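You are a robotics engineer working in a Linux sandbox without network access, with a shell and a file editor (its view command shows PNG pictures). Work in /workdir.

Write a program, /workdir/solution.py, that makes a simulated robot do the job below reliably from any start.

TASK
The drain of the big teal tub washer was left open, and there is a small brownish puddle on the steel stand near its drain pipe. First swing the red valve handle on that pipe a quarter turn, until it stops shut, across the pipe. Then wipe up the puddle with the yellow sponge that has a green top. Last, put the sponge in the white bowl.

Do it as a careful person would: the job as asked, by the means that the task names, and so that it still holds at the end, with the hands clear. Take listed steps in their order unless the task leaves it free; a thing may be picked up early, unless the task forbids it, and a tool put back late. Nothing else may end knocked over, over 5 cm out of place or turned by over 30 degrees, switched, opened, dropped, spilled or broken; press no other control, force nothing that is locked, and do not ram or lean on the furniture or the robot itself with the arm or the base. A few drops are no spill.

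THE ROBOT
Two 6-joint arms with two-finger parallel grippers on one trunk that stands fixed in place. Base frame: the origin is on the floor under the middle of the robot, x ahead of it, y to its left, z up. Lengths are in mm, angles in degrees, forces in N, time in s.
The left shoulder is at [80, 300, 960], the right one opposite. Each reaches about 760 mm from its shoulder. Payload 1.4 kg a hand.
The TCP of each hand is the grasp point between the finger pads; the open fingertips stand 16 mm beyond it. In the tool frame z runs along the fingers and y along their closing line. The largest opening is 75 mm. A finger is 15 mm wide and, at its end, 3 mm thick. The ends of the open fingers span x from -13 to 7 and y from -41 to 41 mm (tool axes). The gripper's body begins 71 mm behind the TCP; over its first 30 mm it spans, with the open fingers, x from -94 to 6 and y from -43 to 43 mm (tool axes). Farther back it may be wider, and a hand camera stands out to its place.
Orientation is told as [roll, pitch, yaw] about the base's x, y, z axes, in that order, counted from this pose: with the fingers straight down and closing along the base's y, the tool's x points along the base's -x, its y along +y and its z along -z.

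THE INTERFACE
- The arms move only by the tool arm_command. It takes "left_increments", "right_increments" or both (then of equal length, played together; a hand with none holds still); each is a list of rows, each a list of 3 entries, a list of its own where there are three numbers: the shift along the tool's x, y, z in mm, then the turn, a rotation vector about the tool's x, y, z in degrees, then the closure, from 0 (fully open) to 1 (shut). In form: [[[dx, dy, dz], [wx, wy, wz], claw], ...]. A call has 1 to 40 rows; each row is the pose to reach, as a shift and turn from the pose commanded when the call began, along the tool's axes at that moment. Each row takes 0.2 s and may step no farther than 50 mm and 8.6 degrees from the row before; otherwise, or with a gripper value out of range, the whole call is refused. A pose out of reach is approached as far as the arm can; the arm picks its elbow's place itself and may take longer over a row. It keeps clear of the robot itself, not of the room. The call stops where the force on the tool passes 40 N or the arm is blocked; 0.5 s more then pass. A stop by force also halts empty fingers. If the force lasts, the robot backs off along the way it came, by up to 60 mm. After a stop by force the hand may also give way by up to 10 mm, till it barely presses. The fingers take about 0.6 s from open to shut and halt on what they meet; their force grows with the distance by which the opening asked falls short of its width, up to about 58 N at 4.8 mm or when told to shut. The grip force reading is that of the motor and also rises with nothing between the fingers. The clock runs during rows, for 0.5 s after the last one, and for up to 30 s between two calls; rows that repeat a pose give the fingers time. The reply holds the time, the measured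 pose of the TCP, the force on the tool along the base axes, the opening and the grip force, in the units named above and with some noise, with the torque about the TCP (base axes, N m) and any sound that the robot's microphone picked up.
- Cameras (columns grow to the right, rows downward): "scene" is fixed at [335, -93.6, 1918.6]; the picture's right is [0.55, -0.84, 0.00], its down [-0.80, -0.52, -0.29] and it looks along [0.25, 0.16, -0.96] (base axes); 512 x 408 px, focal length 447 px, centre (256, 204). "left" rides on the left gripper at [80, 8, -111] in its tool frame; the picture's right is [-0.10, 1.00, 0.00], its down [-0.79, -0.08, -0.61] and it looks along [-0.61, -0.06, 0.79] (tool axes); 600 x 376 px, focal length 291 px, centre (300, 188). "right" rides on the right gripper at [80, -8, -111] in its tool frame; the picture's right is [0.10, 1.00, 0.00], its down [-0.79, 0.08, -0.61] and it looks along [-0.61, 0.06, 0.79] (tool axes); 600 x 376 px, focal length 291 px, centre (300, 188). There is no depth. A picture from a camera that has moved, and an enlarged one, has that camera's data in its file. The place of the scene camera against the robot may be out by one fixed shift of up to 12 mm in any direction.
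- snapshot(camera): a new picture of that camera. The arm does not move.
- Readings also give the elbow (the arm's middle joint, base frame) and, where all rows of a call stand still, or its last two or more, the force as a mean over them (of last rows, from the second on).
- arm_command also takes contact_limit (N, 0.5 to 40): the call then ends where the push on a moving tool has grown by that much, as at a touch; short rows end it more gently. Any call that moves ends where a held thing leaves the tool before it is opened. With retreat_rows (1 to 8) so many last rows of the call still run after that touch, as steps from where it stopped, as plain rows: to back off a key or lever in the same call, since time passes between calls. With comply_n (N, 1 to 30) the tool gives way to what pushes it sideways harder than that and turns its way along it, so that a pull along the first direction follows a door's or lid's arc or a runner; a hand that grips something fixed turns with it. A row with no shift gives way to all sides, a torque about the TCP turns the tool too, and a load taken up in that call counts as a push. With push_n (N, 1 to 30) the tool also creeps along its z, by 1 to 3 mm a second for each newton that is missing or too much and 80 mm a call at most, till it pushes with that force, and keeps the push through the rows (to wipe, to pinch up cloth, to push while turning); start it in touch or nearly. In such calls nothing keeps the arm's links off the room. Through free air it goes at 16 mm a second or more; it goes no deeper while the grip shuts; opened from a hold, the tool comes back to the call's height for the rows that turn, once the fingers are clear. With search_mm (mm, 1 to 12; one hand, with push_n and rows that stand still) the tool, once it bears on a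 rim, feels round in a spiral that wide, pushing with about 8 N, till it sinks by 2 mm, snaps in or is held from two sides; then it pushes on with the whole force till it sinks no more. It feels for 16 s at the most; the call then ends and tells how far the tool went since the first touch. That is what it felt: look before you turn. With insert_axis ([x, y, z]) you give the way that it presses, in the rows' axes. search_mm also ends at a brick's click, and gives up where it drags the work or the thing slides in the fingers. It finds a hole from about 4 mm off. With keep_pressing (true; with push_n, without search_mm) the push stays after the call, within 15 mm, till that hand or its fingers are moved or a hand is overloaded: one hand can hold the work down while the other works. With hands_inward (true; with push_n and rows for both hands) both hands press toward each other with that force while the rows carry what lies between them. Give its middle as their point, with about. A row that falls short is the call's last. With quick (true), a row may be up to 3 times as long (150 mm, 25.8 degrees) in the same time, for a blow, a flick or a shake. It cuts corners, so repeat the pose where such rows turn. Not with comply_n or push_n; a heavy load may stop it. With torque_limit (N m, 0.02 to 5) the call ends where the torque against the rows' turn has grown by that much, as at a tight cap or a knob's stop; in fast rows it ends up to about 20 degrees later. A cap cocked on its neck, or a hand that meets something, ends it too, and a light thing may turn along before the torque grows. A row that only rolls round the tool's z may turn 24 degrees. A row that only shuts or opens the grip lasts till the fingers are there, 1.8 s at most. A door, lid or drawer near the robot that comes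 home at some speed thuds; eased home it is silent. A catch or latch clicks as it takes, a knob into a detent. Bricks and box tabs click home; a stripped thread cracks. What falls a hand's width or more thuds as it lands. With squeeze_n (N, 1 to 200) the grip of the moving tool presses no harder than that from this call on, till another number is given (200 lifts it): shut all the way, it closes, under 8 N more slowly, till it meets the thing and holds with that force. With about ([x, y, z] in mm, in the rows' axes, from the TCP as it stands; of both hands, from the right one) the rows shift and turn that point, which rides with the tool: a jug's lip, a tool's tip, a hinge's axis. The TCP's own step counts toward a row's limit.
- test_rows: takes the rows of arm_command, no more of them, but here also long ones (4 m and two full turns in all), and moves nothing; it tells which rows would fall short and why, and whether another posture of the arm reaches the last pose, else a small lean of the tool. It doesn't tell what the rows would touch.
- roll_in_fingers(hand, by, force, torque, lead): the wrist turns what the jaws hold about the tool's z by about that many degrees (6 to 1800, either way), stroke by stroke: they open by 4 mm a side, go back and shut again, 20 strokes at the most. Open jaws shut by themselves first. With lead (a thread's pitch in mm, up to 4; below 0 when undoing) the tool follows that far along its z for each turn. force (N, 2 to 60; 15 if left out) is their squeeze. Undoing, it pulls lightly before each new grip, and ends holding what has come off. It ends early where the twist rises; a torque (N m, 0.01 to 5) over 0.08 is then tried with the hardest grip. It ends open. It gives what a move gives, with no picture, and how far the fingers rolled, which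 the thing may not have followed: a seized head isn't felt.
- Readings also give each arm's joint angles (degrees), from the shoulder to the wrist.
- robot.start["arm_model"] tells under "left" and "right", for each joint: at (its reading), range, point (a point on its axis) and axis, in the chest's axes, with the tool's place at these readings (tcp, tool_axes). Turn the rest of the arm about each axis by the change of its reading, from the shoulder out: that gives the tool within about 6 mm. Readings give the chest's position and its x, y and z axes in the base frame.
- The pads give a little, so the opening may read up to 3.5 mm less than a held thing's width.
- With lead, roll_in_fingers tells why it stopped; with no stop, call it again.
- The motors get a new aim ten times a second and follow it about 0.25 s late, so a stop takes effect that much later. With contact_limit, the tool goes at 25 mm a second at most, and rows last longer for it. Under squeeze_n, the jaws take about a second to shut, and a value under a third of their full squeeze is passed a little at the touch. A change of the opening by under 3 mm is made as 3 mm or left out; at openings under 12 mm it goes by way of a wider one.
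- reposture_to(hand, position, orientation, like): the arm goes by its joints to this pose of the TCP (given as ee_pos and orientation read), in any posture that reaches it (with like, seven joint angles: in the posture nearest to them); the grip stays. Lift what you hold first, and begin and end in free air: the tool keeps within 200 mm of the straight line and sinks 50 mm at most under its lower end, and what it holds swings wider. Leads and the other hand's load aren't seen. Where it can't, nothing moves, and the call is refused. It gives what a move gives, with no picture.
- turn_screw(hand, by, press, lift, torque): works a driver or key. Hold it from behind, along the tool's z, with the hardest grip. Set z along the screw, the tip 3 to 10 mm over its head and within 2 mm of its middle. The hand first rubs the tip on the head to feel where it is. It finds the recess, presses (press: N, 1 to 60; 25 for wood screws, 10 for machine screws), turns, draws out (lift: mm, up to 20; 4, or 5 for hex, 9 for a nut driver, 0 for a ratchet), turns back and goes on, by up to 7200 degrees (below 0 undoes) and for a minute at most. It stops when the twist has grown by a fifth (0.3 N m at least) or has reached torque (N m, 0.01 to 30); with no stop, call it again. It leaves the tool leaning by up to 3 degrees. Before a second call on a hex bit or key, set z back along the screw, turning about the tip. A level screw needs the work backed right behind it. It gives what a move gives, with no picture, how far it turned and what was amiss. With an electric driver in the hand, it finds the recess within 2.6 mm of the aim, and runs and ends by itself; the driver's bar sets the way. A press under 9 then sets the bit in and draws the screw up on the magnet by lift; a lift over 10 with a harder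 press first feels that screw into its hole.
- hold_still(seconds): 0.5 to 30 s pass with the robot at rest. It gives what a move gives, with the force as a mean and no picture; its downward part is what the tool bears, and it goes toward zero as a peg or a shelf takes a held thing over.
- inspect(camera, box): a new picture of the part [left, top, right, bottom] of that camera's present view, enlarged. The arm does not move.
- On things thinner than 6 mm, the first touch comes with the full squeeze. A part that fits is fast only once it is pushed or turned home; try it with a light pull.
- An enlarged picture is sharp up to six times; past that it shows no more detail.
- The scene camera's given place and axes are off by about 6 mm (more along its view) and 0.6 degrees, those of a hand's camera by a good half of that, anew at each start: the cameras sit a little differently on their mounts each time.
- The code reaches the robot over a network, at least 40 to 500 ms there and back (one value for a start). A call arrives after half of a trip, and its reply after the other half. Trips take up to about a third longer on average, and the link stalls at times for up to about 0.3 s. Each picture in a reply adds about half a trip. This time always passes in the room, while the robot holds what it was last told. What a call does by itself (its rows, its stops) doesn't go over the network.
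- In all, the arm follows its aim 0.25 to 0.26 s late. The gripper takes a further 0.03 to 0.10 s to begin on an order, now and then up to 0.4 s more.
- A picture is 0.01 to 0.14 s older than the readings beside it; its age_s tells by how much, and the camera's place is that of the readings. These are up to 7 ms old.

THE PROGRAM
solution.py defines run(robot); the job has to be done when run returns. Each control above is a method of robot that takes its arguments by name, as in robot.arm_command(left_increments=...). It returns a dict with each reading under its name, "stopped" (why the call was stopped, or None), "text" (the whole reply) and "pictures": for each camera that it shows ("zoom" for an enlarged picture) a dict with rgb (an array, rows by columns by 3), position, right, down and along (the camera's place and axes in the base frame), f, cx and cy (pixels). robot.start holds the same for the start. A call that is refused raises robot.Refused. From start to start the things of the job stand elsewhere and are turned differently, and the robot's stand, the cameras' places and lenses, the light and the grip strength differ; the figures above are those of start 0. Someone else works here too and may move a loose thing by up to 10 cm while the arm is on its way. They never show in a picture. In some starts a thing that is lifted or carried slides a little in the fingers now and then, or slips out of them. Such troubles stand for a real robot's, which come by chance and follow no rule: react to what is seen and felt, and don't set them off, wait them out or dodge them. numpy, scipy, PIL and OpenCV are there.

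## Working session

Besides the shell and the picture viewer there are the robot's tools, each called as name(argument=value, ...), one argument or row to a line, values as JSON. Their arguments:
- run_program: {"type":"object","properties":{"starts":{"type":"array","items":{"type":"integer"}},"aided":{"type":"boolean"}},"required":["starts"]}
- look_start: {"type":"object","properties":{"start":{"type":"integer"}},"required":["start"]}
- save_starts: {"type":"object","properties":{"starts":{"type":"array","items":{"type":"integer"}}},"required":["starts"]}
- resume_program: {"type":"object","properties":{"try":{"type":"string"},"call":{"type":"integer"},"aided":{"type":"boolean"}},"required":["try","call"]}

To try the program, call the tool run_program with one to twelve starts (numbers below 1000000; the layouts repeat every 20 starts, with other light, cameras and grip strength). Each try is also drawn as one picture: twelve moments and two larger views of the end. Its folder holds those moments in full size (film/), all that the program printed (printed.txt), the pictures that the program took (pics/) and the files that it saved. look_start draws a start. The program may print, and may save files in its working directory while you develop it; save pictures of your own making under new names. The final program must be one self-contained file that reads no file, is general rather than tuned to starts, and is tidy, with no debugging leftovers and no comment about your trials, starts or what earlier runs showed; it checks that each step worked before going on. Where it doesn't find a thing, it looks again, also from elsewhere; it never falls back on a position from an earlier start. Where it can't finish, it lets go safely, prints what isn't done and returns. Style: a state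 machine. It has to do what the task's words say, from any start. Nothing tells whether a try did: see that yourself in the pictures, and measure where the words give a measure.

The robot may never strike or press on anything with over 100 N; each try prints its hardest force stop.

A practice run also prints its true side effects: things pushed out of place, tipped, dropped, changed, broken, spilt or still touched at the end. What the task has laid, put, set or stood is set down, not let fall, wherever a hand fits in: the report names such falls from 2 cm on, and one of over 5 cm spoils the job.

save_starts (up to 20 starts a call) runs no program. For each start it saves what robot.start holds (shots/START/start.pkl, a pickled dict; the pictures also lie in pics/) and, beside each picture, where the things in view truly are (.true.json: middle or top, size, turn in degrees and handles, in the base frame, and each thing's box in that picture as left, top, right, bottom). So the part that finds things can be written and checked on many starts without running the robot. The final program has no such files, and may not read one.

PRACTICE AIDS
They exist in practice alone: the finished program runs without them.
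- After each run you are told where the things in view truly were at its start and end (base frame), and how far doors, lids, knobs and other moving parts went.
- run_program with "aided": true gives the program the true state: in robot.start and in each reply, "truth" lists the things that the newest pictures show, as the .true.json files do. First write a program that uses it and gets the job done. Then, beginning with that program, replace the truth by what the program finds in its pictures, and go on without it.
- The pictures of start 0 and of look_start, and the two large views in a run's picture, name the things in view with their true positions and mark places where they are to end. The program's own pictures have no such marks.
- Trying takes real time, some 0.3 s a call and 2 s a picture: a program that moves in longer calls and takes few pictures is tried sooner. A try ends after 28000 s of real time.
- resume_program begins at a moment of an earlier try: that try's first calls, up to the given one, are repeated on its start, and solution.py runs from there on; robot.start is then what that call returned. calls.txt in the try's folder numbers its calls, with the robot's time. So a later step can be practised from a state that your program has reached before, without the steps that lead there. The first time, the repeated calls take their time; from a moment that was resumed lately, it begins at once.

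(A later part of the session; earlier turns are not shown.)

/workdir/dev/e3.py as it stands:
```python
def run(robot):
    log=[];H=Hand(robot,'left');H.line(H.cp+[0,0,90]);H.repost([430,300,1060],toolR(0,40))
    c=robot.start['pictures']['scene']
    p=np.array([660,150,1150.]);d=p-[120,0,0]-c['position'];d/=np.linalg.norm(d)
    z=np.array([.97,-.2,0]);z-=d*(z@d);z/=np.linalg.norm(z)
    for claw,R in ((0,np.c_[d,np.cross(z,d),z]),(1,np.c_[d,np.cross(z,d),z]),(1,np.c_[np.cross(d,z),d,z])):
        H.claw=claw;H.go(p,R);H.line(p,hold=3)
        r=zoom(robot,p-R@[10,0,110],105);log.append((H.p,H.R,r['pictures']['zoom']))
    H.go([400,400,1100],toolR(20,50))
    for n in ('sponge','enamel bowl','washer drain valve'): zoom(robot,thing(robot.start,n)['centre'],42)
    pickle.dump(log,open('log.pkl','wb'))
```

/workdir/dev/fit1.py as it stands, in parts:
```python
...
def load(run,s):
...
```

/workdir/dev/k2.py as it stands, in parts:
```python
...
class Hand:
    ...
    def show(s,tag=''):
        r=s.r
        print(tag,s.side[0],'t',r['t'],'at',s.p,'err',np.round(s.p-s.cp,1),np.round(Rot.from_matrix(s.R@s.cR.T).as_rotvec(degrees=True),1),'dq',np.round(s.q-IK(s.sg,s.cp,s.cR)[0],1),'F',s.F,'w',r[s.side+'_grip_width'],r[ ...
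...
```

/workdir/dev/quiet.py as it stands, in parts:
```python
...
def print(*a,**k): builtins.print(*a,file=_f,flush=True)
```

View /workdir/pics/a.png

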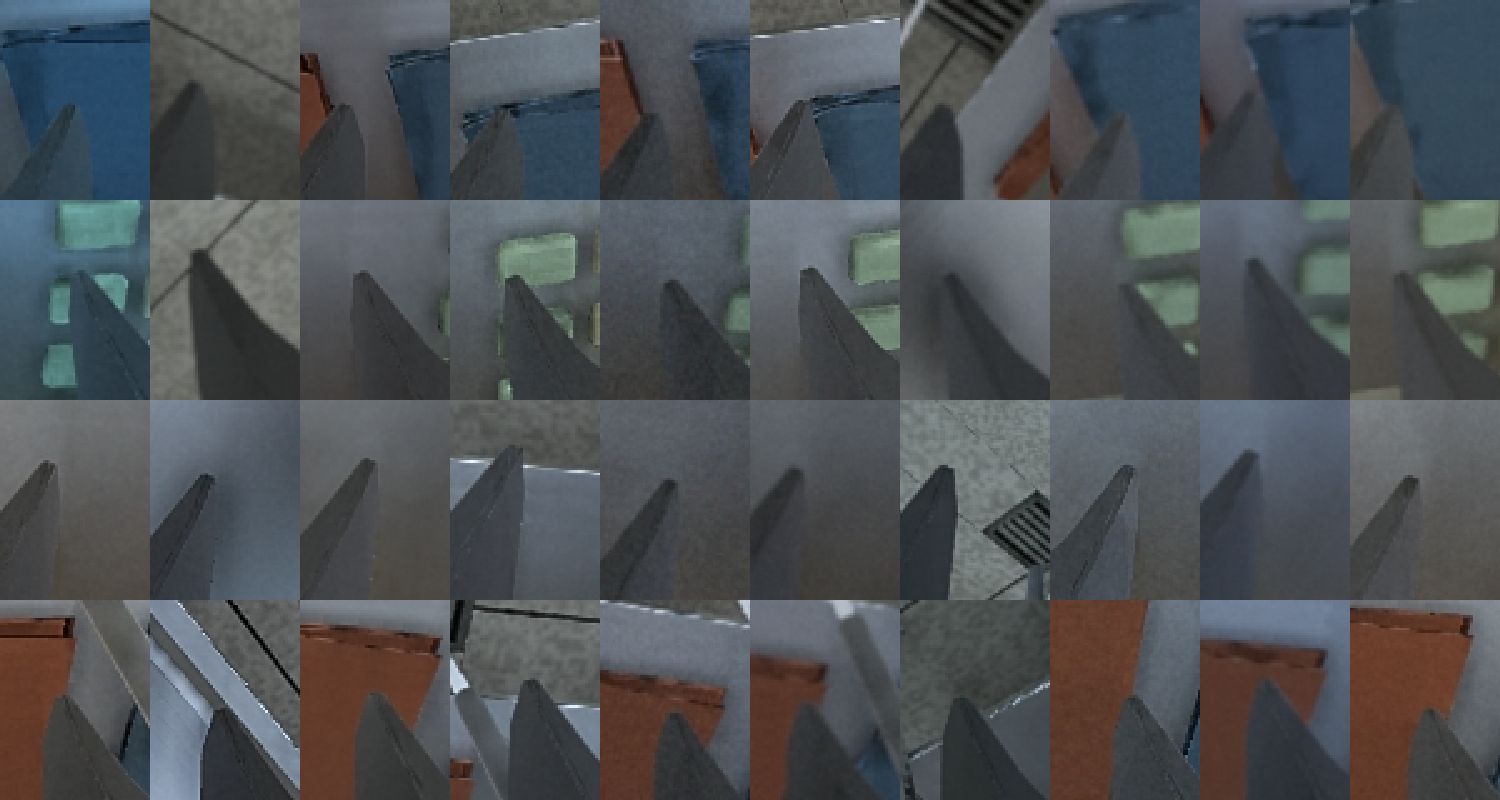

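```bash
mkdir -p /workdir/src; cd /workdir; cat > src/1_geom.py <<'EOF'
"""Shut the washer's drain valve, wipe up the puddle and put the sponge in the bowl.

A state machine (Job) works through the steps. It keeps one estimate (Belief) of where the things
are and of how far the cameras and joints are off, refines it with every picture, and plans each
move against a model of the arm and of the furniture round the valve. Units: mm, degrees, N.
"""
import itertools

import cv2
import numpy as np
from scipy.spatial.transform import Rotation

UP = np.array([0.0, 0.0, 1.0])


class Trouble(Exception):
    """A step cannot be carried on."""


# ---------------------------------------------------------------- geometry

def turn(axis, degrees):
    """Rotation matrices about the x, y or z axis (0, 1, 2)."""
    angle = np.radians(np.asarray(degrees, float))
    i, j = (axis + 1) % 3, (axis + 2) % 3
    matrix = np.zeros(angle.shape + (3, 3))
    matrix[..., axis, axis] = 1
    matrix[..., i, i] = matrix[..., j, j] = np.cos(angle)
    matrix[..., j, i] = np.sin(angle)
    matrix[..., i, j] = -np.sin(angle)
    return matrix


def from_rotvec(degrees):
    return Rotation.from_rotvec(degrees, degrees=True).as_matrix()


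def to_rotvec(matrix):
    return Rotation.from_matrix(matrix).as_rotvec(degrees=True)


def attitude(heading, tilt, roll=0.0):
    """Tool axes with the fingers tilted from straight down toward the heading, then rolled."""
    return turn(2, heading) @ turn(1, 180 - np.asarray(tilt, float)) @ turn(2, roll)


def way(heading):
    """Level unit vectors with these headings."""
    return turn(2, heading)[..., 0]


def bearing(vector):
    return np.degrees(np.arctan2(vector[..., 1], vector[..., 0]))


def wrap(degrees, period=360):
    return (degrees + period / 2) % period - period / 2


def length(vectors):
    return np.linalg.norm(vectors, axis=-1)


def grid(*values):
    """All combinations of the values, as one flat array for each."""
    return [axis.ravel() for axis in np.meshgrid(*[np.asarray(v, float) for v in values], indexing="ij")]


def slab(x0, x1, half_width, z0, z1, radius):
    """Corner points of a slab whose upright edges are rounded."""
    angles = np.concatenate([quarter + np.linspace(0, 90, 4) for quarter in (0, 90, 180, 270)])
    centres = np.repeat([[x1 - radius, half_width - radius, 0], [x0 + radius, half_width - radius, 0],
                         [x0 + radius, radius - half_width, 0], [x1 - radius, radius - half_width, 0]], 4, 0)
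    ring = centres + radius * way(angles)
    return np.vstack([ring + z0 * UP, ring + z1 * UP])


def polyline(corners, spacing):
    """Evenly spaced points along a line through the corners."""
    corners = np.asarray(corners, float)
    run = np.r_[0, np.cumsum(length(np.diff(corners[:, :3], axis=0)))]
    marks = np.linspace(0, run[-1], int(np.ceil(run[-1] / spacing)) + 1)
    return np.stack([np.interp(marks, run, column) for column in corners.T], -1)


# ---------------------------------------------------------------- the arms

SIDES = {"left": 1, "right": -1}
JOINT_RANGE = np.array([[-145, 145], [-85, 115], [14, 172], [-86, 86], [-86, 86], [-114, 114]], float)
SHOULDER_OFFSET, UPPER_ARM, FOREARM, FOREARM_OFFSET, WRIST_LINK = 20.0, 264.0, 245.0, 60.0, 74.0
WRIST_TO_TCP = np.array([44.0, 0.0, 166.5])
WIDEST = 75.0
FINGERTIP = np.array([3.0, 0.0, 14.0])


def arm_root(side):
    return np.array([60.0, 300.0 * SIDES[side], 960.0])


def chain(side, q):
    """Elbow, wrist, TCP and tool axes for joint angles q."""
    q = np.asarray(q, float)
    axes = turn(2, q[..., 0])
    shoulder = arm_root(side) + axes[..., 0] * SHOULDER_OFFSET
    axes = axes @ turn(1, q[..., 1])
    elbow = shoulder + axes[..., 2] * UPPER_ARM
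    axes = axes @ turn(1, q[..., 2])
    wrist = elbow + axes @ [-FOREARM_OFFSET, 0, FOREARM]
    axes = axes @ turn(1, q[..., 3])
    hand = wrist + axes[..., 2] * WRIST_LINK
    axes = axes @ turn(0, q[..., 4]) @ turn(2, q[..., 5])
    return elbow, wrist, hand + axes @ WRIST_TO_TCP, axes


def forward(side, q):
    return chain(side, q)[2:]


def inverse(side, tcp, axes):
    """Joint angles for tool poses, and the reach to spare (below 0: the pose cannot be taken)."""
    hand = tcp - axes @ WRIST_TO_TCP - arm_root(side)
    swing = bearing(hand)
    local = turn(2, -swing) @ axes
    pitch = np.arctan2(local[..., 0, 2], local[..., 2, 2]) % (2 * np.pi)
    out = length(hand[..., :2]) - SHOULDER_OFFSET - WRIST_LINK * np.sin(pitch)
    up = hand[..., 2] - WRIST_LINK * np.cos(pitch)
    span, forearm = np.hypot(out, up), np.hypot(FOREARM, FOREARM_OFFSET)
    bend = np.arccos(np.clip((span ** 2 - UPPER_ARM ** 2 - forearm ** 2) / (2 * UPPER_ARM * forearm), -1, 1))
    shoulder = np.arctan2(out, up) - np.arctan2(forearm * np.sin(bend), UPPER_ARM + forearm * np.cos(bend))
    elbow = bend + np.arctan2(FOREARM_OFFSET, FOREARM)
    angles = [shoulder, elbow, pitch - shoulder - elbow, -np.arcsin(np.clip(local[..., 1, 2], -1, 1)),
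              np.arctan2(local[..., 1, 0], local[..., 1, 1])]
    q = np.stack([swing] + [np.degrees(angle) for angle in angles], -1)
    to_limit = np.minimum(q - JOINT_RANGE[:, 0], JOINT_RANGE[:, 1] - q).min(-1)
    return q, np.minimum(UPPER_ARM + forearm - span, 3 * to_limit)


def finger_edges(opening, sign):
    """The straight outer, straight inner and slanted edges of one finger in the tool frame."""
    outer = np.array([[7, 2.5, 16], [7, 5, 0], [7, 12, -15], [7, 25, -35], [7, 26, -55]], float)
    inner = np.array([[7, 0, 16], [7, 0, -55]], float)
    slanted = np.array([[-5, 0, 16], [-21, 0, 0], [-43, 0, -24], [-65, 0, -40], [-92, 0, -46]], float)
    return [(edge + [0, opening / 2, 0]) * [1, sign, 1] for edge in (outer, inner, slanted)]


def hand_spheres(opening):
    """Spheres (x, y, z, radius) that cover the hand, in the tool frame."""
    points = []
    for sign in (1, -1):
        outer, _, slanted = finger_edges(opening, sign)
        back = [[7, sign * (opening / 2 + 26), -45], [-92, sign * (opening / 2 + 26), -50]]
        points += [polyline(outer, 9), polyline(slanted, 14), polyline(back, 25)]
    points += [polyline([[7, -43, z], [7, 43, z], [-92, 43, z], [-92, -43, z], [7, -43, z]], 18) for z in (-52, -76)]
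    points = np.vstack(points)
    bulk = [[-44, 0, -95, 30], [-44, 0, -125, 30], [-80, 0, -90, 20], [-44, 0, -165, 48], [84, 0, -117, 17]]
    return np.vstack([np.c_[points, np.zeros(len(points))], bulk, polyline([[-10, 0, -118, 7], [70, 0, -118, 7]], 14)])


def arm_spheres(side, q, opening, extra=None):
    """Centres (base frame) and radii of spheres that cover the hand, its load and the forearm."""
    elbow, wrist, tcp, axes = chain(side, q)
    spheres = hand_spheres(opening) if extra is None else np.vstack([hand_spheres(opening), extra])
    hand = tcp[..., None, :] + spheres[:, :3] @ np.swapaxes(axes, -1, -2)
    forearm = wrist[..., None, :] + (elbow - wrist)[..., None, :] * np.linspace(0, 1, 6)[:, None]
    return np.concatenate([hand, forearm], -2), np.r_[spheres[:, 3], np.full(6, 45.0)]


# ---------------------------------------------------------------- shapes of the things

# Heights count from the stand's top.
SPONGE = np.array([90.0, 60.0, 32.0])
HANDLE_HEIGHT, HANDLE_REACH, HANDLE_WIDTH = 62.0, 50.0, 12.0
PIPE_HEIGHT, PIPE_RADIUS, PIPE_LENGTH = 28.0, 10.0, 185.0
BOWL_RIM, BOWL_FLOOR, BOWL_HEIGHT = 70.0, 37.0, 56.0
SHAPES = {
    "red": slab(-5, HANDLE_REACH, HANDLE_WIDTH / 2, HANDLE_HEIGHT - 4, HANDLE_HEIGHT + 4, 2),
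    "green": slab(-45, 45, 30, 25, 32, 6),
    "yellow": slab(-45, 45, 30, 0, 25, 6),
}


EOF
cat > src/2_vision.py <<'EOF'
# ---------------------------------------------------------------- pictures

NORMALS = way(np.arange(0, 360, 15))[:, :2]


class Camera:
    """A pinhole camera. The columns of axes are the picture's right, its down and the view."""

    def __init__(self, position, axes, focal, centre):
        self.position, self.axes, self.focal, self.centre = position, axes, focal, centre

    def depth(self, points):
        return (points - self.position) @ self.axes[:, 2]

    def project(self, points):
        local = (points - self.position) @ self.axes
        return self.centre + self.focal * local[..., :2] / np.maximum(local[..., 2:], 5.0)

    def at_height(self, pixels, z):
        """Where the rays through these pixels meet a level plane."""
        flat = (np.asarray(pixels, float) - self.centre) / self.focal
        rays = flat @ self.axes[:, :2].T + self.axes[:, 2]
        return self.position + rays * ((z - self.position[2]) / rays[..., 2:])


class View:
    """One colour-balanced picture, with the camera data that came with it."""

    def __init__(self, picture, source, gain=None):
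        self.source = source
        self.camera = Camera(np.array(picture["position"], float),
                             np.array([picture[k] for k in ("right", "down", "along")], float).T,
                             picture["f"], np.array([picture["cx"], picture["cy"]]) - 0.5)
        rgb = cv2.GaussianBlur(picture["rgb"].astype(np.float32), (0, 0), 0.6)
        if gain is None:
            # The gripper at the foot of a hand's picture is grey, as is most of the scene.
            cast = np.log((rgb if source == "scene" else rgb[-30:, 200:420]) + 3).reshape(-1, 3)
            gain = np.exp(np.median(cast - cast.mean(1, keepdims=True), 0)).astype(np.float32)
        self.gain, self.rgb = gain, rgb / gain
        self.hidden = np.zeros(rgb.shape[:2], np.uint8)
        self.hidden[[0, -1]] = self.hidden[:, [0, -1]] = 1
        self.q = self.opening = None

    def hide(self, pixels, margin):
        """Mark the convex hull of these pixels as covered by the robot."""
        hull = cv2.convexHull(np.clip(pixels, -5000, 5000).astype(np.int32))
        cv2.fillConvexPoly(self.hidden, hull, 1)
        cv2.polylines(self.hidden, [hull], True, 1, int(2 * margin) + 1)

    def sample(self, image, pixels, outside=0):
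        pixels = np.asarray(pixels, np.float32)
        rows = pixels.reshape(-1, pixels.shape[-2], 2)
        values = cv2.remap(image, rows, None, cv2.INTER_LINEAR, borderValue=(outside,) * 3)
        return values.reshape(pixels.shape[:-1] + image.shape[2:])

    def sees(self, pixels):
        return self.sample(self.hidden.astype(np.float32), pixels, 1) < 0.01

    def colour(self, name):
        """Which pixels surely have this colour, and how strongly each pixel has it."""
        r, g, b = cv2.split(self.rgb)
        warm, pale = np.log((r + 4) / (g + 4)), np.log((g + 4) / (b + 4))
        if name == "red":
            return (warm > 0.4) & (pale < 0.45 * warm) & (r > 45), r - g - np.maximum(g - b, 0)
        if name == "green":
            return (warm < -0.22) & (pale > 0.14) & (pale > -0.42 * warm) & (g > 25), g - r
        if name == "yellow":
            return (abs(warm - 0.08) < 0.2) & (pale > 0.4) & (g > 35), np.minimum(r, g) - b
        if name == "brown":
            return (warm > 0.06) & (warm < 1.6 * pale) & (pale > 0.14) & (r > 25), r - b
        return (warm < -0.13) & (abs(pale - 0.05) < 0.14) & (g > 40), g - r

    def patches(self, name, smallest):
        """Outlines (in pixels) of the patches of one colour, traced where it has half its strength."""
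        sure, strength = self.colour(name)
        count, labels, stats, _ = cv2.connectedComponentsWithStats(sure.astype(np.uint8))
        outlines, fine = [], 4
        for i in range(1, count):
            left, top, width, height, area = stats[i]
            if area < smallest:
                continue
            corner = np.maximum([left - 4, top - 4], 0)
            window = np.s_[corner[1]:top + height + 4, corner[0]:left + width + 4]
            core = labels[window] == i
            near = cv2.dilate(core.astype(np.uint8), np.ones((5, 5), np.uint8))
            level = np.median(strength[window][core]) / 2
            inside = cv2.resize(strength[window] * near, None, fx=fine, fy=fine) > level
            contours, _ = cv2.findContours(inside.astype(np.uint8), cv2.RETR_EXTERNAL, cv2.CHAIN_APPROX_NONE)
            if contours:
                outline = max(contours, key=cv2.contourArea)[:, 0]
                outlines.append((outline + 0.5) / fine - 0.5 + corner)
        return outlines

    def edge_evidence(self, lines, blur=0.8):
        """How well lines of pixels (..., n, 2) lie on edges, 0 to 1 for each point, and which points show."""
        grey = cv2.GaussianBlur(np.log(self.rgb.mean(2) + 10), (0, 0), blur)
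        slope = self.sample(np.dstack(np.gradient(grey)[::-1]), lines)
        along = np.gradient(lines, axis=-2)
        along /= length(along)[..., None] + 1e-9
        across = abs(slope[..., 0] * along[..., 1] - slope[..., 1] * along[..., 0])
        lengthwise = abs((slope * along).sum(-1))
        return np.maximum(across - lengthwise, 0) / (across + 0.03), self.sees(lines)


def area_of(outline):
    return cv2.contourArea(np.float32(outline[:, :2]))


def extents(pixels):
    """How far a set of pixels reaches along each of NORMALS."""
    return (pixels @ NORMALS.T).max(0)


class Belief:
    """The places of the things together with the errors of cameras and joints (iterated Kalman filter)."""

    PRIORS = {
        "scene": ([0] * 6, [7, 7, 9, 0.5, 0.5, 0.5]),
        "left": ([0, 0.3, 0.3, 0, 0, 0], [1, 0.9, 0.9, 1.2, 1.5, 3.5]),
        "right": ([0, 0.3, 0.3, 0, 0, 0], [1, 0.9, 0.9, 1.2, 1.5, 3.5]),
        "left mount": ([0] * 6, [2.5, 2.5, 2.5, 0.3, 0.3, 0.3]),
        "right mount": ([0] * 6, [2.5, 2.5, 2.5, 0.3, 0.3, 0.3]),
        "top": ([862], [7]),
        "valve": ([0, 0, 0], [50, 50, 20]),
        "sponge": ([0, 0, 0], [50, 50, 20]),
        "puddle": ([0, 0], [50, 50]),
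    }
    JOINT_PLAY = np.array([0.08, 0.08, 0.08, 0.12, 0.12, 0.2])

    def __init__(self):
        ends = np.cumsum([len(mean) for mean, _ in self.PRIORS.values()])
        self.part = {name: slice(end - len(self.PRIORS[name][0]), end) for name, end in zip(self.PRIORS, ends)}
        self.x = np.concatenate([mean for mean, _ in self.PRIORS.values()]).astype(float)
        self.cov = np.diag(np.concatenate([spread for _, spread in self.PRIORS.values()]) ** 2.0)
        self.shapes = dict(SHAPES)

    def __getitem__(self, name):
        return self.x[self.part[name]]

    @property
    def top(self):
        return self["top"][0]

    def place(self, name, height=0.0):
        return np.r_[self[name][:2], self.top + height]

    def loosen(self, name, spread):
        part = self.part[name]
        self.cov[part, part] += np.diag(np.square(spread))

    def restart(self, name, value):
        """Forget what was known of a thing and begin again from this rough place."""
        part = self.part[name]
        self.cov[part], self.cov[:, part] = 0, 0
        self.x[part] = value
        self.loosen(name, self.PRIORS[name][1])

    def camera(self, view, x=None, in_tool_frame=False):
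        """The camera of a view, with the estimated errors taken out."""
        x = self.x if x is None else x
        given = view.camera
        if view.source == "scene":
            error = x[self.part["scene"]]
            return Camera(given.position + error[:3], from_rotvec(error[3:]) @ given.axes, given.focal, given.centre)
        error = x[self.part[view.source + " mount"]]
        tcp, axes = forward(view.source, view.q)
        position = (given.position - tcp) @ axes + error[:3]
        facing = from_rotvec(error[3:]) @ axes.T @ given.axes
        if not in_tool_frame:
            tcp, axes = forward(view.source, view.q + x[self.part[view.source]])
            position, facing = tcp + axes @ position, axes @ facing
        return Camera(position, facing, given.focal, given.centre)

    def corners(self, colour, x=None):
        """Corner points, in the base frame, of the part that has this colour."""
        x = self.x if x is None else x
        state = x[self.part[{"red": "valve", "brown": "puddle"}.get(colour, "sponge")]]
        yaw = state[2] if len(state) > 2 else 0.0
        return self.shapes[colour] @ turn(2, yaw).T + np.r_[state[:2], x[self.part["top"]]]

    def expected(self, view, colour, x=None):
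        return self.camera(view, x).project(self.corners(colour, x))

    def match(self, view, colour, outline):
        """Misfit between a seen outline and the part's shape, as a function of the state."""
        reach = outline @ NORMALS.T
        seen = reach.max(0)
        near_robot = cv2.dilate(view.hidden, np.ones((5, 5), np.uint8)).astype(np.float32)
        cut_off = view.sample(near_robot, outline, 1) > 0
        usable = ~((reach > seen - 0.5) & cut_off[:, None]).any(0)
        if colour == "yellow":
            bottom, upper = np.split(self.expected(view, colour), 2)
            usable &= extents(bottom) > extents(upper) + 2
        noise, bloat = (1.5, 0.5) if view.source != "scene" else (1.0, 0.7)
        common = 1 - 1 / np.sqrt(1 + usable.sum() * (bloat / noise) ** 2)

        def misfit(x):
            off = (extents(self.expected(view, colour, x)) - seen)[usable]
            return (off - common * off.mean()) / noise
        return misfit if usable.sum() >= 4 else None

    def absorb(self, misfits, tolerance=1.5):
        """Take measurements in, unless they do not fit; tells whether they did."""
        def residual(x):
            return np.concatenate([misfit(x) for misfit in misfits])
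        x, prior = self.x.copy(), np.linalg.inv(self.cov)
        for _ in range(10):
            now = residual(x)
            slope = np.array([residual(x + step) - now for step in 0.02 * np.eye(len(x))]).T / 0.02
            weight = 1 / np.sqrt(1 + now ** 2)
            information = prior + slope.T @ (weight[:, None] * slope)
            step = np.linalg.solve(information, prior @ (self.x - x) - slope.T @ (weight * now))
            x += step
            if abs(step).max() < 0.05:
                break
        surprise = (x - self.x) @ prior @ (x - self.x)
        self.last = (np.abs(residual(x)).mean(), surprise)
        if np.abs(residual(x)).mean() > tolerance or surprise > 45:
            return False
        self.x, self.cov = x, np.linalg.inv(information)
        return True

    def nearest_patch(self, view, colour, within):
        """The outline that best overlaps the part's expected one, at most so many pixels off."""
        if self.camera(view).depth(self.corners(colour)).min() < 30:
            return None
        expected = self.expected(view, colour)
        size = area_of(cv2.convexHull(np.float32(expected))[:, 0])
        outlines = view.patches(colour, max(12, size * (0.04 if colour == "yellow" else 0.12)))
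        gaps = [length(outline.mean(0) - expected.mean(0)) for outline in outlines]
        found = [(gap, i) for i, gap in enumerate(gaps)
                 if gap < within + 0.6 * np.sqrt(size) and area_of(outlines[i]) < 2.2 * size]
        return outlines[min(found)[1]] if found else None

    def observe(self, view, *colours, within=45):
        """Refine the estimate with one thing in a view; tells whether it is there as expected."""
        misfits = []
        for colour in colours:
            outline = self.nearest_patch(view, colour, within)
            misfit = None if outline is None else self.match(view, colour, outline)
            if misfit is None and not misfits:
                return False
            misfits += [misfit] if misfit else []
        return self.absorb(misfits) or (len(misfits) > 1 and self.absorb(misfits[:1]))

    def fit_fingers(self, views):
        """Find how a hand's camera sits from where the open fingers show in its pictures."""
        view, misfits = views[0], []
        shifts = np.stack(grid(np.arange(-14, 14.1, 0.5), np.arange(-14, 14.1, 0.5)), -1)
        for sign in (1, -1):
            outer, _, slanted = finger_edges(view.opening, sign)
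            edge = polyline(np.vstack([outer[2::-1], slanted[:3]]), 1.5)
            pixels = self.camera(view, in_tool_frame=True).project(edge)
            score = sum(other.edge_evidence(pixels + shifts[:, None])[0].mean(1) for other in views)
            middle = edge[edge[:, 2] > -5].mean(0)
            seen = self.camera(view, in_tool_frame=True).project(middle) + shifts[score.argmax()]
            misfits.append(lambda x, middle=middle, seen=seen: self.camera(view, x, True).project(middle) - seen)
        return self.absorb(misfits)


EOF
cat > dev/t_fing.py <<'EOF'
import pickle,sys,json
exec(open('src/1_geom.py').read());exec(open('src/2_vision.py').read())
np.set_printoptions(suppress=True,linewidth=200,precision=1)
rows=[]
for run in('runs/003_start0','runs/003_start7','runs/003_start9'):
  L=pickle.load(open(run+'/log.pkl','rb'));ims=[]
  for side in SIDES:
    B=Belief();vs=[]
    for e in L:
        if e['side']==side:
            v=View(e['pic'],side);v.q=e['q'];v.opening=75;vs.append(v)
    print(B.fit_fingers(vs[:3]),B.last,B[side+' mount'])
    g=np.mean([np.hypot(*np.gradient(cv2.GaussianBlur(np.log(v.rgb.mean(2)+10),(0,0),.6))) for v in vs],0)
    o=cv2.resize(cv2.cvtColor(np.uint8(np.clip(g*2500,0,255)),cv2.COLOR_GRAY2BGR),None,fx=2,fy=2)
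    for sg in(1,-1):
        for ed in finger_edges(75,sg):
            for u in B.camera(vs[0],in_tool_frame=True).project(polyline(ed,3)):cv2.circle(o,tuple(np.int32((u+.5)*2)),1,(0,0,255),-1)
    ims.append(o[260:600,210:990])
  rows.append(np.hstack(ims))
cv2.imwrite('pics/a.png',np.vstack(rows))
EOF
python3 dev/t_fing.py
```

```text
True (np.float64(0.4507498992749035), np.float64(8.682026097099088)) [ 2.9 -1.2  6.4  0.1  0.2 -0. ]
True (np.float64(0.6004768713194863), np.float64(6.114875127739144)) [ 0.1  0.8  6.   0.   0.1 -0.1]
True (np.float64(0.31466543183682205), np.float64(8.205412357275504)) [ 3.6 -1.   5.8  0.   0.2  0. ]
True (np.float64(0.5470158287812055), np.float64(5.586161255536913)) [ 2.2 -3.   4.2  0.   0.2  0.2]
True (np.float64(0.5875937394510444), np.float64(10.076542663127254)) [ 2.1  2.3  7.  -0.   0.2 -0.1]
True (np.float64(0.6991391876779076), np.float64(11.496871855901986)) [ 1.7 -1.2  8.   0.1  0.2  0. ]
```

View /workdir/pics/a.png

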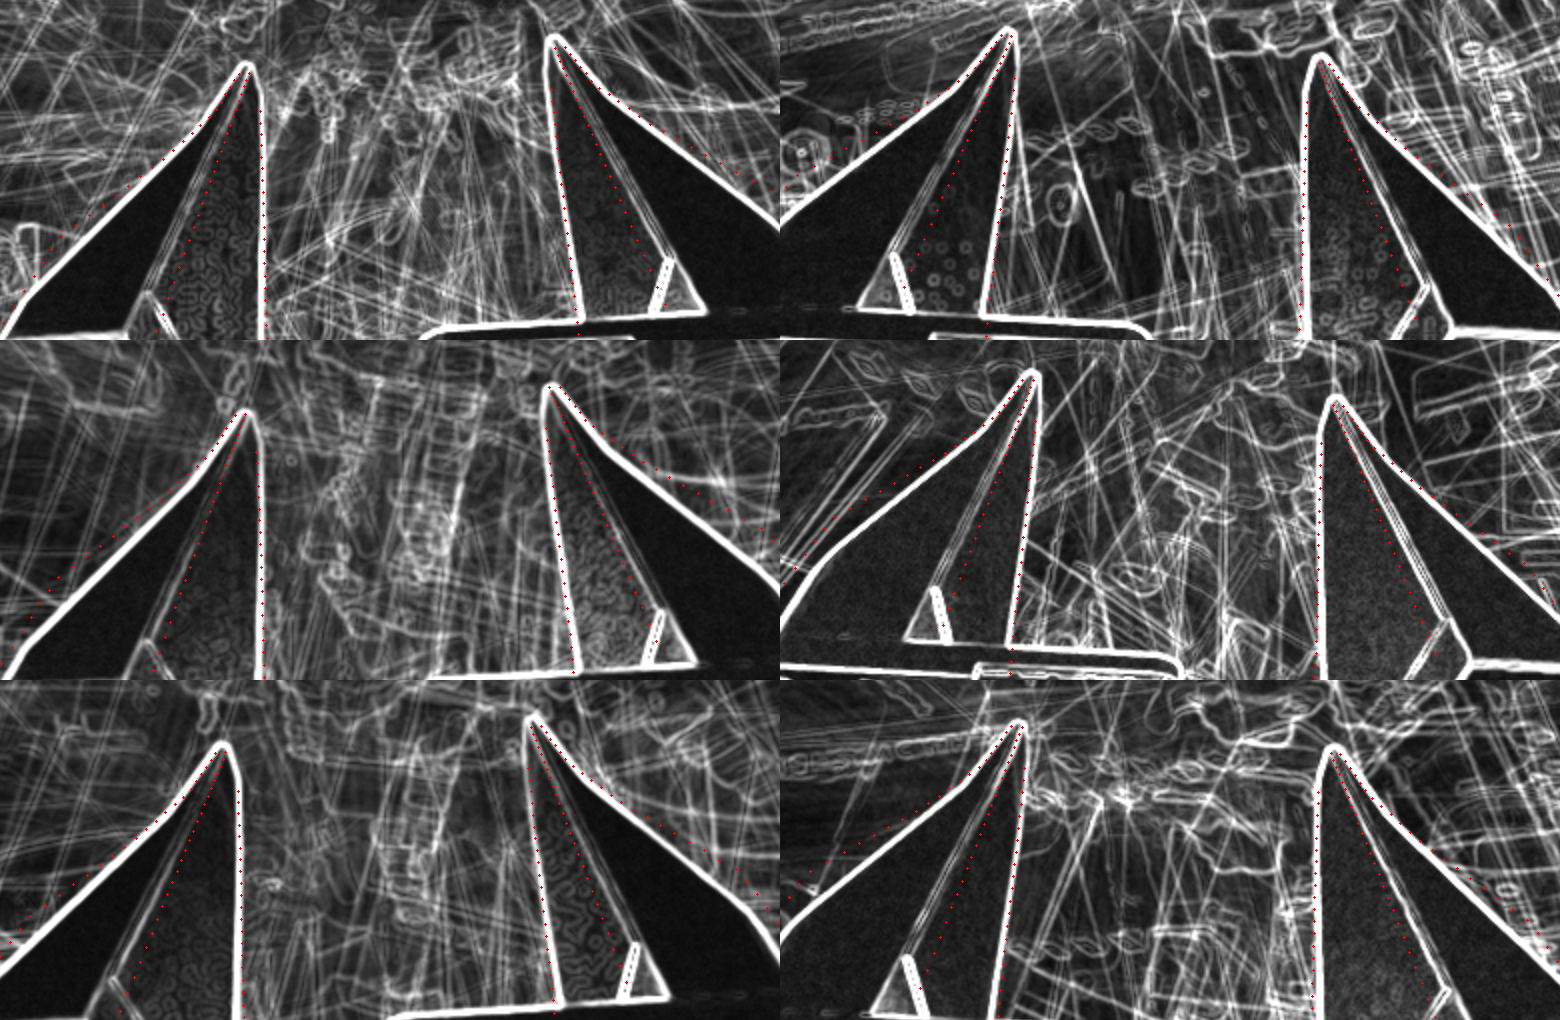

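```bash
cd /workdir; cat > dev/t_fing2.py <<'EOF'
import pickle,sys,json
exec(open('src/1_geom.py').read());exec(open('src/2_vision.py').read())
from scipy.optimize import minimize
np.set_printoptions(suppress=True,linewidth=200,precision=2)
def jq(side,r):
    q=r[side+'_joint angles'];sg=SIDES[side];return np.array([-sg*q[0],q[1],q[3],q[4],-sg*(q[5]-90),-sg*q[6]])
groups=[]
for run in('runs/003_start0','runs/003_start7','runs/003_start9'):
  L=pickle.load(open(run+'/log.pkl','rb'))
  for side in SIDES:
    vs=[]
    for e in L:
        if e['side']==side: v=View(e['pic'],side);v.q=e['q'];v.opening=75;vs.append(v)
    groups.append(vs)
B=Belief()
# back-project the sharpest edge near the model edges, with the tip as anchor
res=[]
for s in range(20):
    d=pickle.load(open(f'shots/{s}/start.pkl','rb'))
    for side in SIDES:
        v=View(d['pictures'][side],side);v.q=jq(side,d);v.opening=75;B=Belief();ok=B.fit_fingers([v]);res.append(np.r_[B[side+' mount'][:3],B.last[0]])
res=np.array(res);k=res[:,3]<1;print(k.sum(),np.median(res[k],0),res[k].mean(0),res[k].std(0));bias=np.median(res[k],0)[:3]
for vs in groups:
    B=Belief();B.fit_fingers(vs);B.x[B.part[vs[0].source+' mount']][:3]-=bias;cam=B.camera(vs[0],in_tool_frame=True)
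    g=np.mean([np.hypot(*np.gradient(cv2.GaussianBlur(np.log(v.rgb.mean(2)+10),(0,0),.6))) for v in vs],0).astype(np.float32)
    for sg in(1,-1):
        o=[]
        for z in(8,0,-8,-16,-24):
            xs=np.arange(-8,8,.1)-max(0,16-z)*.95-6;P=np.c_[xs,0*xs+37.5*sg,0*xs+z];o.append(xs[vs[0].sample(g,cam.project(P)).argmax()])
        for z in(8,0,-8,-16,-24,-32):
            ys=np.arange(-4,4,.1)+np.interp(-z,[-16,0,15,35],[1,5,12,25]);P=np.c_[0*ys+7,(37.5+ys)*sg,0*ys+z];o.append(ys[vs[0].sample(g,cam.project(P)).argmax()])
        zs=np.arange(5,22,.1);P=np.c_[0*zs+7,0*zs+38.7*sg,zs];o.append(zs[vs[0].sample(g,cam.project(P)).argmax()])
        print(np.round(o,1))
EOF
python3 dev/t_fing2.py
```

```text
26 [ 1.69 -0.21  5.61  0.63] [ 1.58 -0.06  5.41  0.6 ] [1.98 1.91 1.69 0.27]
[-14.5 -20.4 -24.1 -29.2 -36.1   2.5   3.8   5.4   8.6  17.4  25.1  12.8]
[-13.7 -19.8 -25.9 -31.  -36.1   2.1   3.2   4.9   9.4  21.1  19.5  11.9]
[-10.5 -16.5 -22.6 -28.6 -36.1   2.1   3.2   4.8  13.2  17.9  20.4  10.4]
[-13.7 -18.9 -23.9 -28.8 -36.1   1.9   3.3   4.7  10.7  19.6  25.    9.4]
[-10.7 -18.2 -21.7 -28.5 -36.1   1.2   2.6   4.7  16.1  13.8  22.8   7.2]
[-13.2 -21.5 -25.2 -31.2 -36.1   0.6   1.9   4.7  16.6  14.8  22.8   5.1]
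[-11.5 -17.9 -23.4 -28.8 -36.1   2.3   3.7   5.2  13.6  14.   23.9  11.9]
[-17.6 -24.8 -27.4 -33.7 -36.1   1.8   3.3   4.7  16.6  20.6  26.2  11.1]
[-14.  -20.7 -23.3 -28.5 -36.1   2.4   3.8   5.   10.7  19.2  24.2  11.5]
[-10.4 -16.9 -23.4 -29.9 -36.1   2.    3.3   4.8   8.6  14.6  23.4  11.4]
[ -8.6 -15.2 -21.5 -28.5 -45.5   2.3   3.7   5.2  16.3  15.4  24.8  10.9]
[-14.4 -21.3 -25.4 -29.8 -36.1   1.8   3.1   4.7   8.6  14.6  23.5   9.5]
```

```bash
cd /workdir; python3 - <<'EOF'
s=open('src/2_vision.py').read()
s=s.replace("""            outer, _, slanted = finger_edges(view.opening, sign)
            edge = polyline(np.vstack([outer[2::-1], slanted[:3]]), 1.5)
""","""            edge = (polyline(FINGER_OUTLINE, 1.5) + [0, view.opening / 2, 0]) * [1, sign, 1]
""")
open('src/2_vision.py','w').write(s)
s=open('src/1_geom.py').read()
s=s.replace("FINGERTIP = np.array([3.0, 0.0, 14.0])\n","""FINGERTIP = np.array([3.0, 0.0, 14.0])
# A finger's end as its own camera sees it; y counts outward from the pad.
FINGER_OUTLINE = np.array([[7, 13, -20], [7, 5, -8], [7, 3.3, 0], [7, 2, 10], [7, 0, 11], [-10, 0, 11],
                           [-19.5, 0, 0], [-32, 0, -20]])
""")
open('src/1_geom.py','w').write(s)
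s=open('dev/t_fing2.py').read()
s=s[:s.index('for vs in groups:\n    B=')]+"""
print(np.sort(res[:,3]))
for vs in groups:
    for k in (slice(0,1),slice(1,2),slice(2,5)):
        B=Belief();B.fit_fingers(vs[k]);print(B[vs[0].source+' mount'][:3],round(B.last[0],2),end=' | ')
    print()
"""
open('dev/t_fing2.py','w').write(s)
EOF
python3 dev/t_fing2.py
```

```text
36 [-0.02  0.69  0.73  0.48] [-0.08  0.23  0.93  0.48] [2.39 1.95 1.82 0.26]
[0.07 0.09 0.1  0.13 0.16 0.19 0.21 0.23 0.24 0.26 0.28 0.29 0.35 0.37 0.39 0.42 0.43 0.46 0.49 0.52 0.53 0.55 0.55 0.55 0.62 0.65 0.72 0.74 0.77 0.79 0.82 0.82 0.87 0.89 0.92 0.95 1.23 1.39 5.06
 5.19]
[ 1.92 -0.93  1.28] 0.18 | [ 1.05 -0.92 -0.73] 0.16 | [ 1.71 -1.18  0.35] 0.51 | 
[-1.52  0.91  0.13] 0.13 | [-1.45  0.35 -0.24] 0.08 | [-1.76  0.72 -0.91] 0.17 | 
[ 3.67 -0.64  1.5 ] 1.44 | [0. 0. 0.] 1.59 | [ 4.32 -1.57  2.28] 0.46 | 
[ 1.01 -3.12 -2.13] 0.56 | [ 0.54 -2.4   0.09] 1.14 | [ 0.04 -2.69 -1.61] 0.59 | 
[0. 0. 0.] 1.56 | [ 0.03  1.23 -0.22] 0.23 | [1.04 1.74 2.23] 1.2 | 
[ 0.46 -1.37  1.45] 0.09 | [0. 0. 0.] 3.27 | [ 0.38 -1.46  2.64] 0.57 | 
```

```bash
cd /workdir; python3 - <<'EOF'
s=open('src/2_vision.py').read()
s=s.replace("def edge_evidence(self, lines, blur=0.8):","def edge_evidence(self, lines, blur=0.8, strong=0.03):").replace("(across + 0.03)","(across + strong)")
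s=s.replace("other.edge_evidence(pixels + shifts[:, None])[0]","other.edge_evidence(pixels + shifts[:, None], 0.5, 0.25)[0]")
open('src/2_vision.py','w').write(s)
EOF
python3 dev/t_fing2.py
```

```text
35 [ 0.15  0.56 -0.19  0.4 ] [0.02 0.09 0.35 0.4 ] [2.23 1.98 1.95 0.2 ]
[0.09 0.09 0.1  0.13 0.16 0.17 0.19 0.2  0.22 0.25 0.26 0.27 0.3  0.31 0.33 0.38 0.39 0.4  0.41 0.42 0.45 0.46 0.47 0.48 0.5  0.54 0.59 0.61 0.61 0.61 0.64 0.67 0.71 0.71 0.78 1.14 2.06 3.15 5.18
 6.72]
[ 1.45 -0.86  0.65] 0.48 | [ 0.78 -0.71  0.18] 0.58 | [ 1.48 -1.09  0.65] 0.48 | 
[-1.48  0.91  0.09] 0.21 | [-1.68  0.26  0.06] 0.11 | [-1.71  0.59  0.61] 0.66 | 
[ 3.84 -0.74  1.14] 0.74 | [ 3.59 -0.11  1.03] 0.73 | [ 3.98 -1.61  2.01] 0.45 | 
[ 0.62 -3.19 -1.05] 0.37 | [ 0.52 -2.74 -0.29] 0.44 | [-0.12 -2.79 -1.15] 0.16 | 
[0.68 2.51 0.83] 0.13 | [ 0.25  1.25 -0.12] 0.03 | [1.02 2.08 1.84] 0.57 | 
[0. 0. 0.] 2.41 | [-1.08 -1.31  2.44] 0.44 | [ 0.23 -1.55  3.06] 0.28 | 
```

```bash
cd /workdir; python3 - <<'EOF'
import pickle,numpy as np
np.set_printoptions(suppress=True,linewidth=200,precision=2)
for run in('runs/003_start0','runs/003_start7','runs/003_start9'):
  L=pickle.load(open(run+'/log.pkl','rb'))
  for side in('left','right'):
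    E=[e for e in L if e['side']==side];qc=np.array([e['qc'] for e in E]);q=np.array([e['q'] for e in E])
    d=np.diff(qc,axis=0);lag=(q-qc)[1:];o=[]
    for j in range(6):
        k=abs(d[:,j])>2;A=np.c_[-np.sign(d[k,j]),np.ones(k.sum())];c=np.linalg.lstsq(A,lag[k,j],rcond=None)[0];o.append([*c,(lag[k,j]-A@c).std()])
    o=np.array(o);print(run[-2:],side[0],'fric',o[:,0],'bias',o[:,1],'res',o[:,2])
EOF
```

```text
t0 l fric [0.1  0.6  0.36 0.2  0.35 0.27] bias [-0.05  0.13  0.06 -0.06  0.02  0.01] res [0.04 0.26 0.49 0.35 0.1  0.1 ]
t0 r fric [0.27 0.67 0.12 0.15 0.38 0.45] bias [-0.05  0.15  0.18 -0.15 -0.02  0.  ] res [0.07 0.23 0.45 0.23 0.16 0.11]
t7 l fric [0.05 0.6  0.19 0.31 0.33 0.41] bias [-0.07 -0.14  0.39 -0.19 -0.12 -0.08] res [0.1  0.34 0.53 0.23 0.08 0.13]
t7 r fric [0.14 0.85 0.69 0.42 0.4  0.35] bias [ 0.15 -0.34  0.81 -0.53  0.2   0.02] res [0.1  0.21 0.45 0.28 0.16 0.17]
t9 l fric [0.15 0.6  0.38 0.33 0.33 0.28] bias [-0.02  0.16 -0.13  0.11  0.09  0.01] res [0.1  0.21 0.35 0.35 0.11 0.14]
t9 r fric [0.15 0.78 0.56 0.61 0.3  0.33] bias [ 0.01 -0.07  0.25 -0.07  0.03  0.01] res [0.08 0.19 0.26 0.27 0.14 0.14]
```

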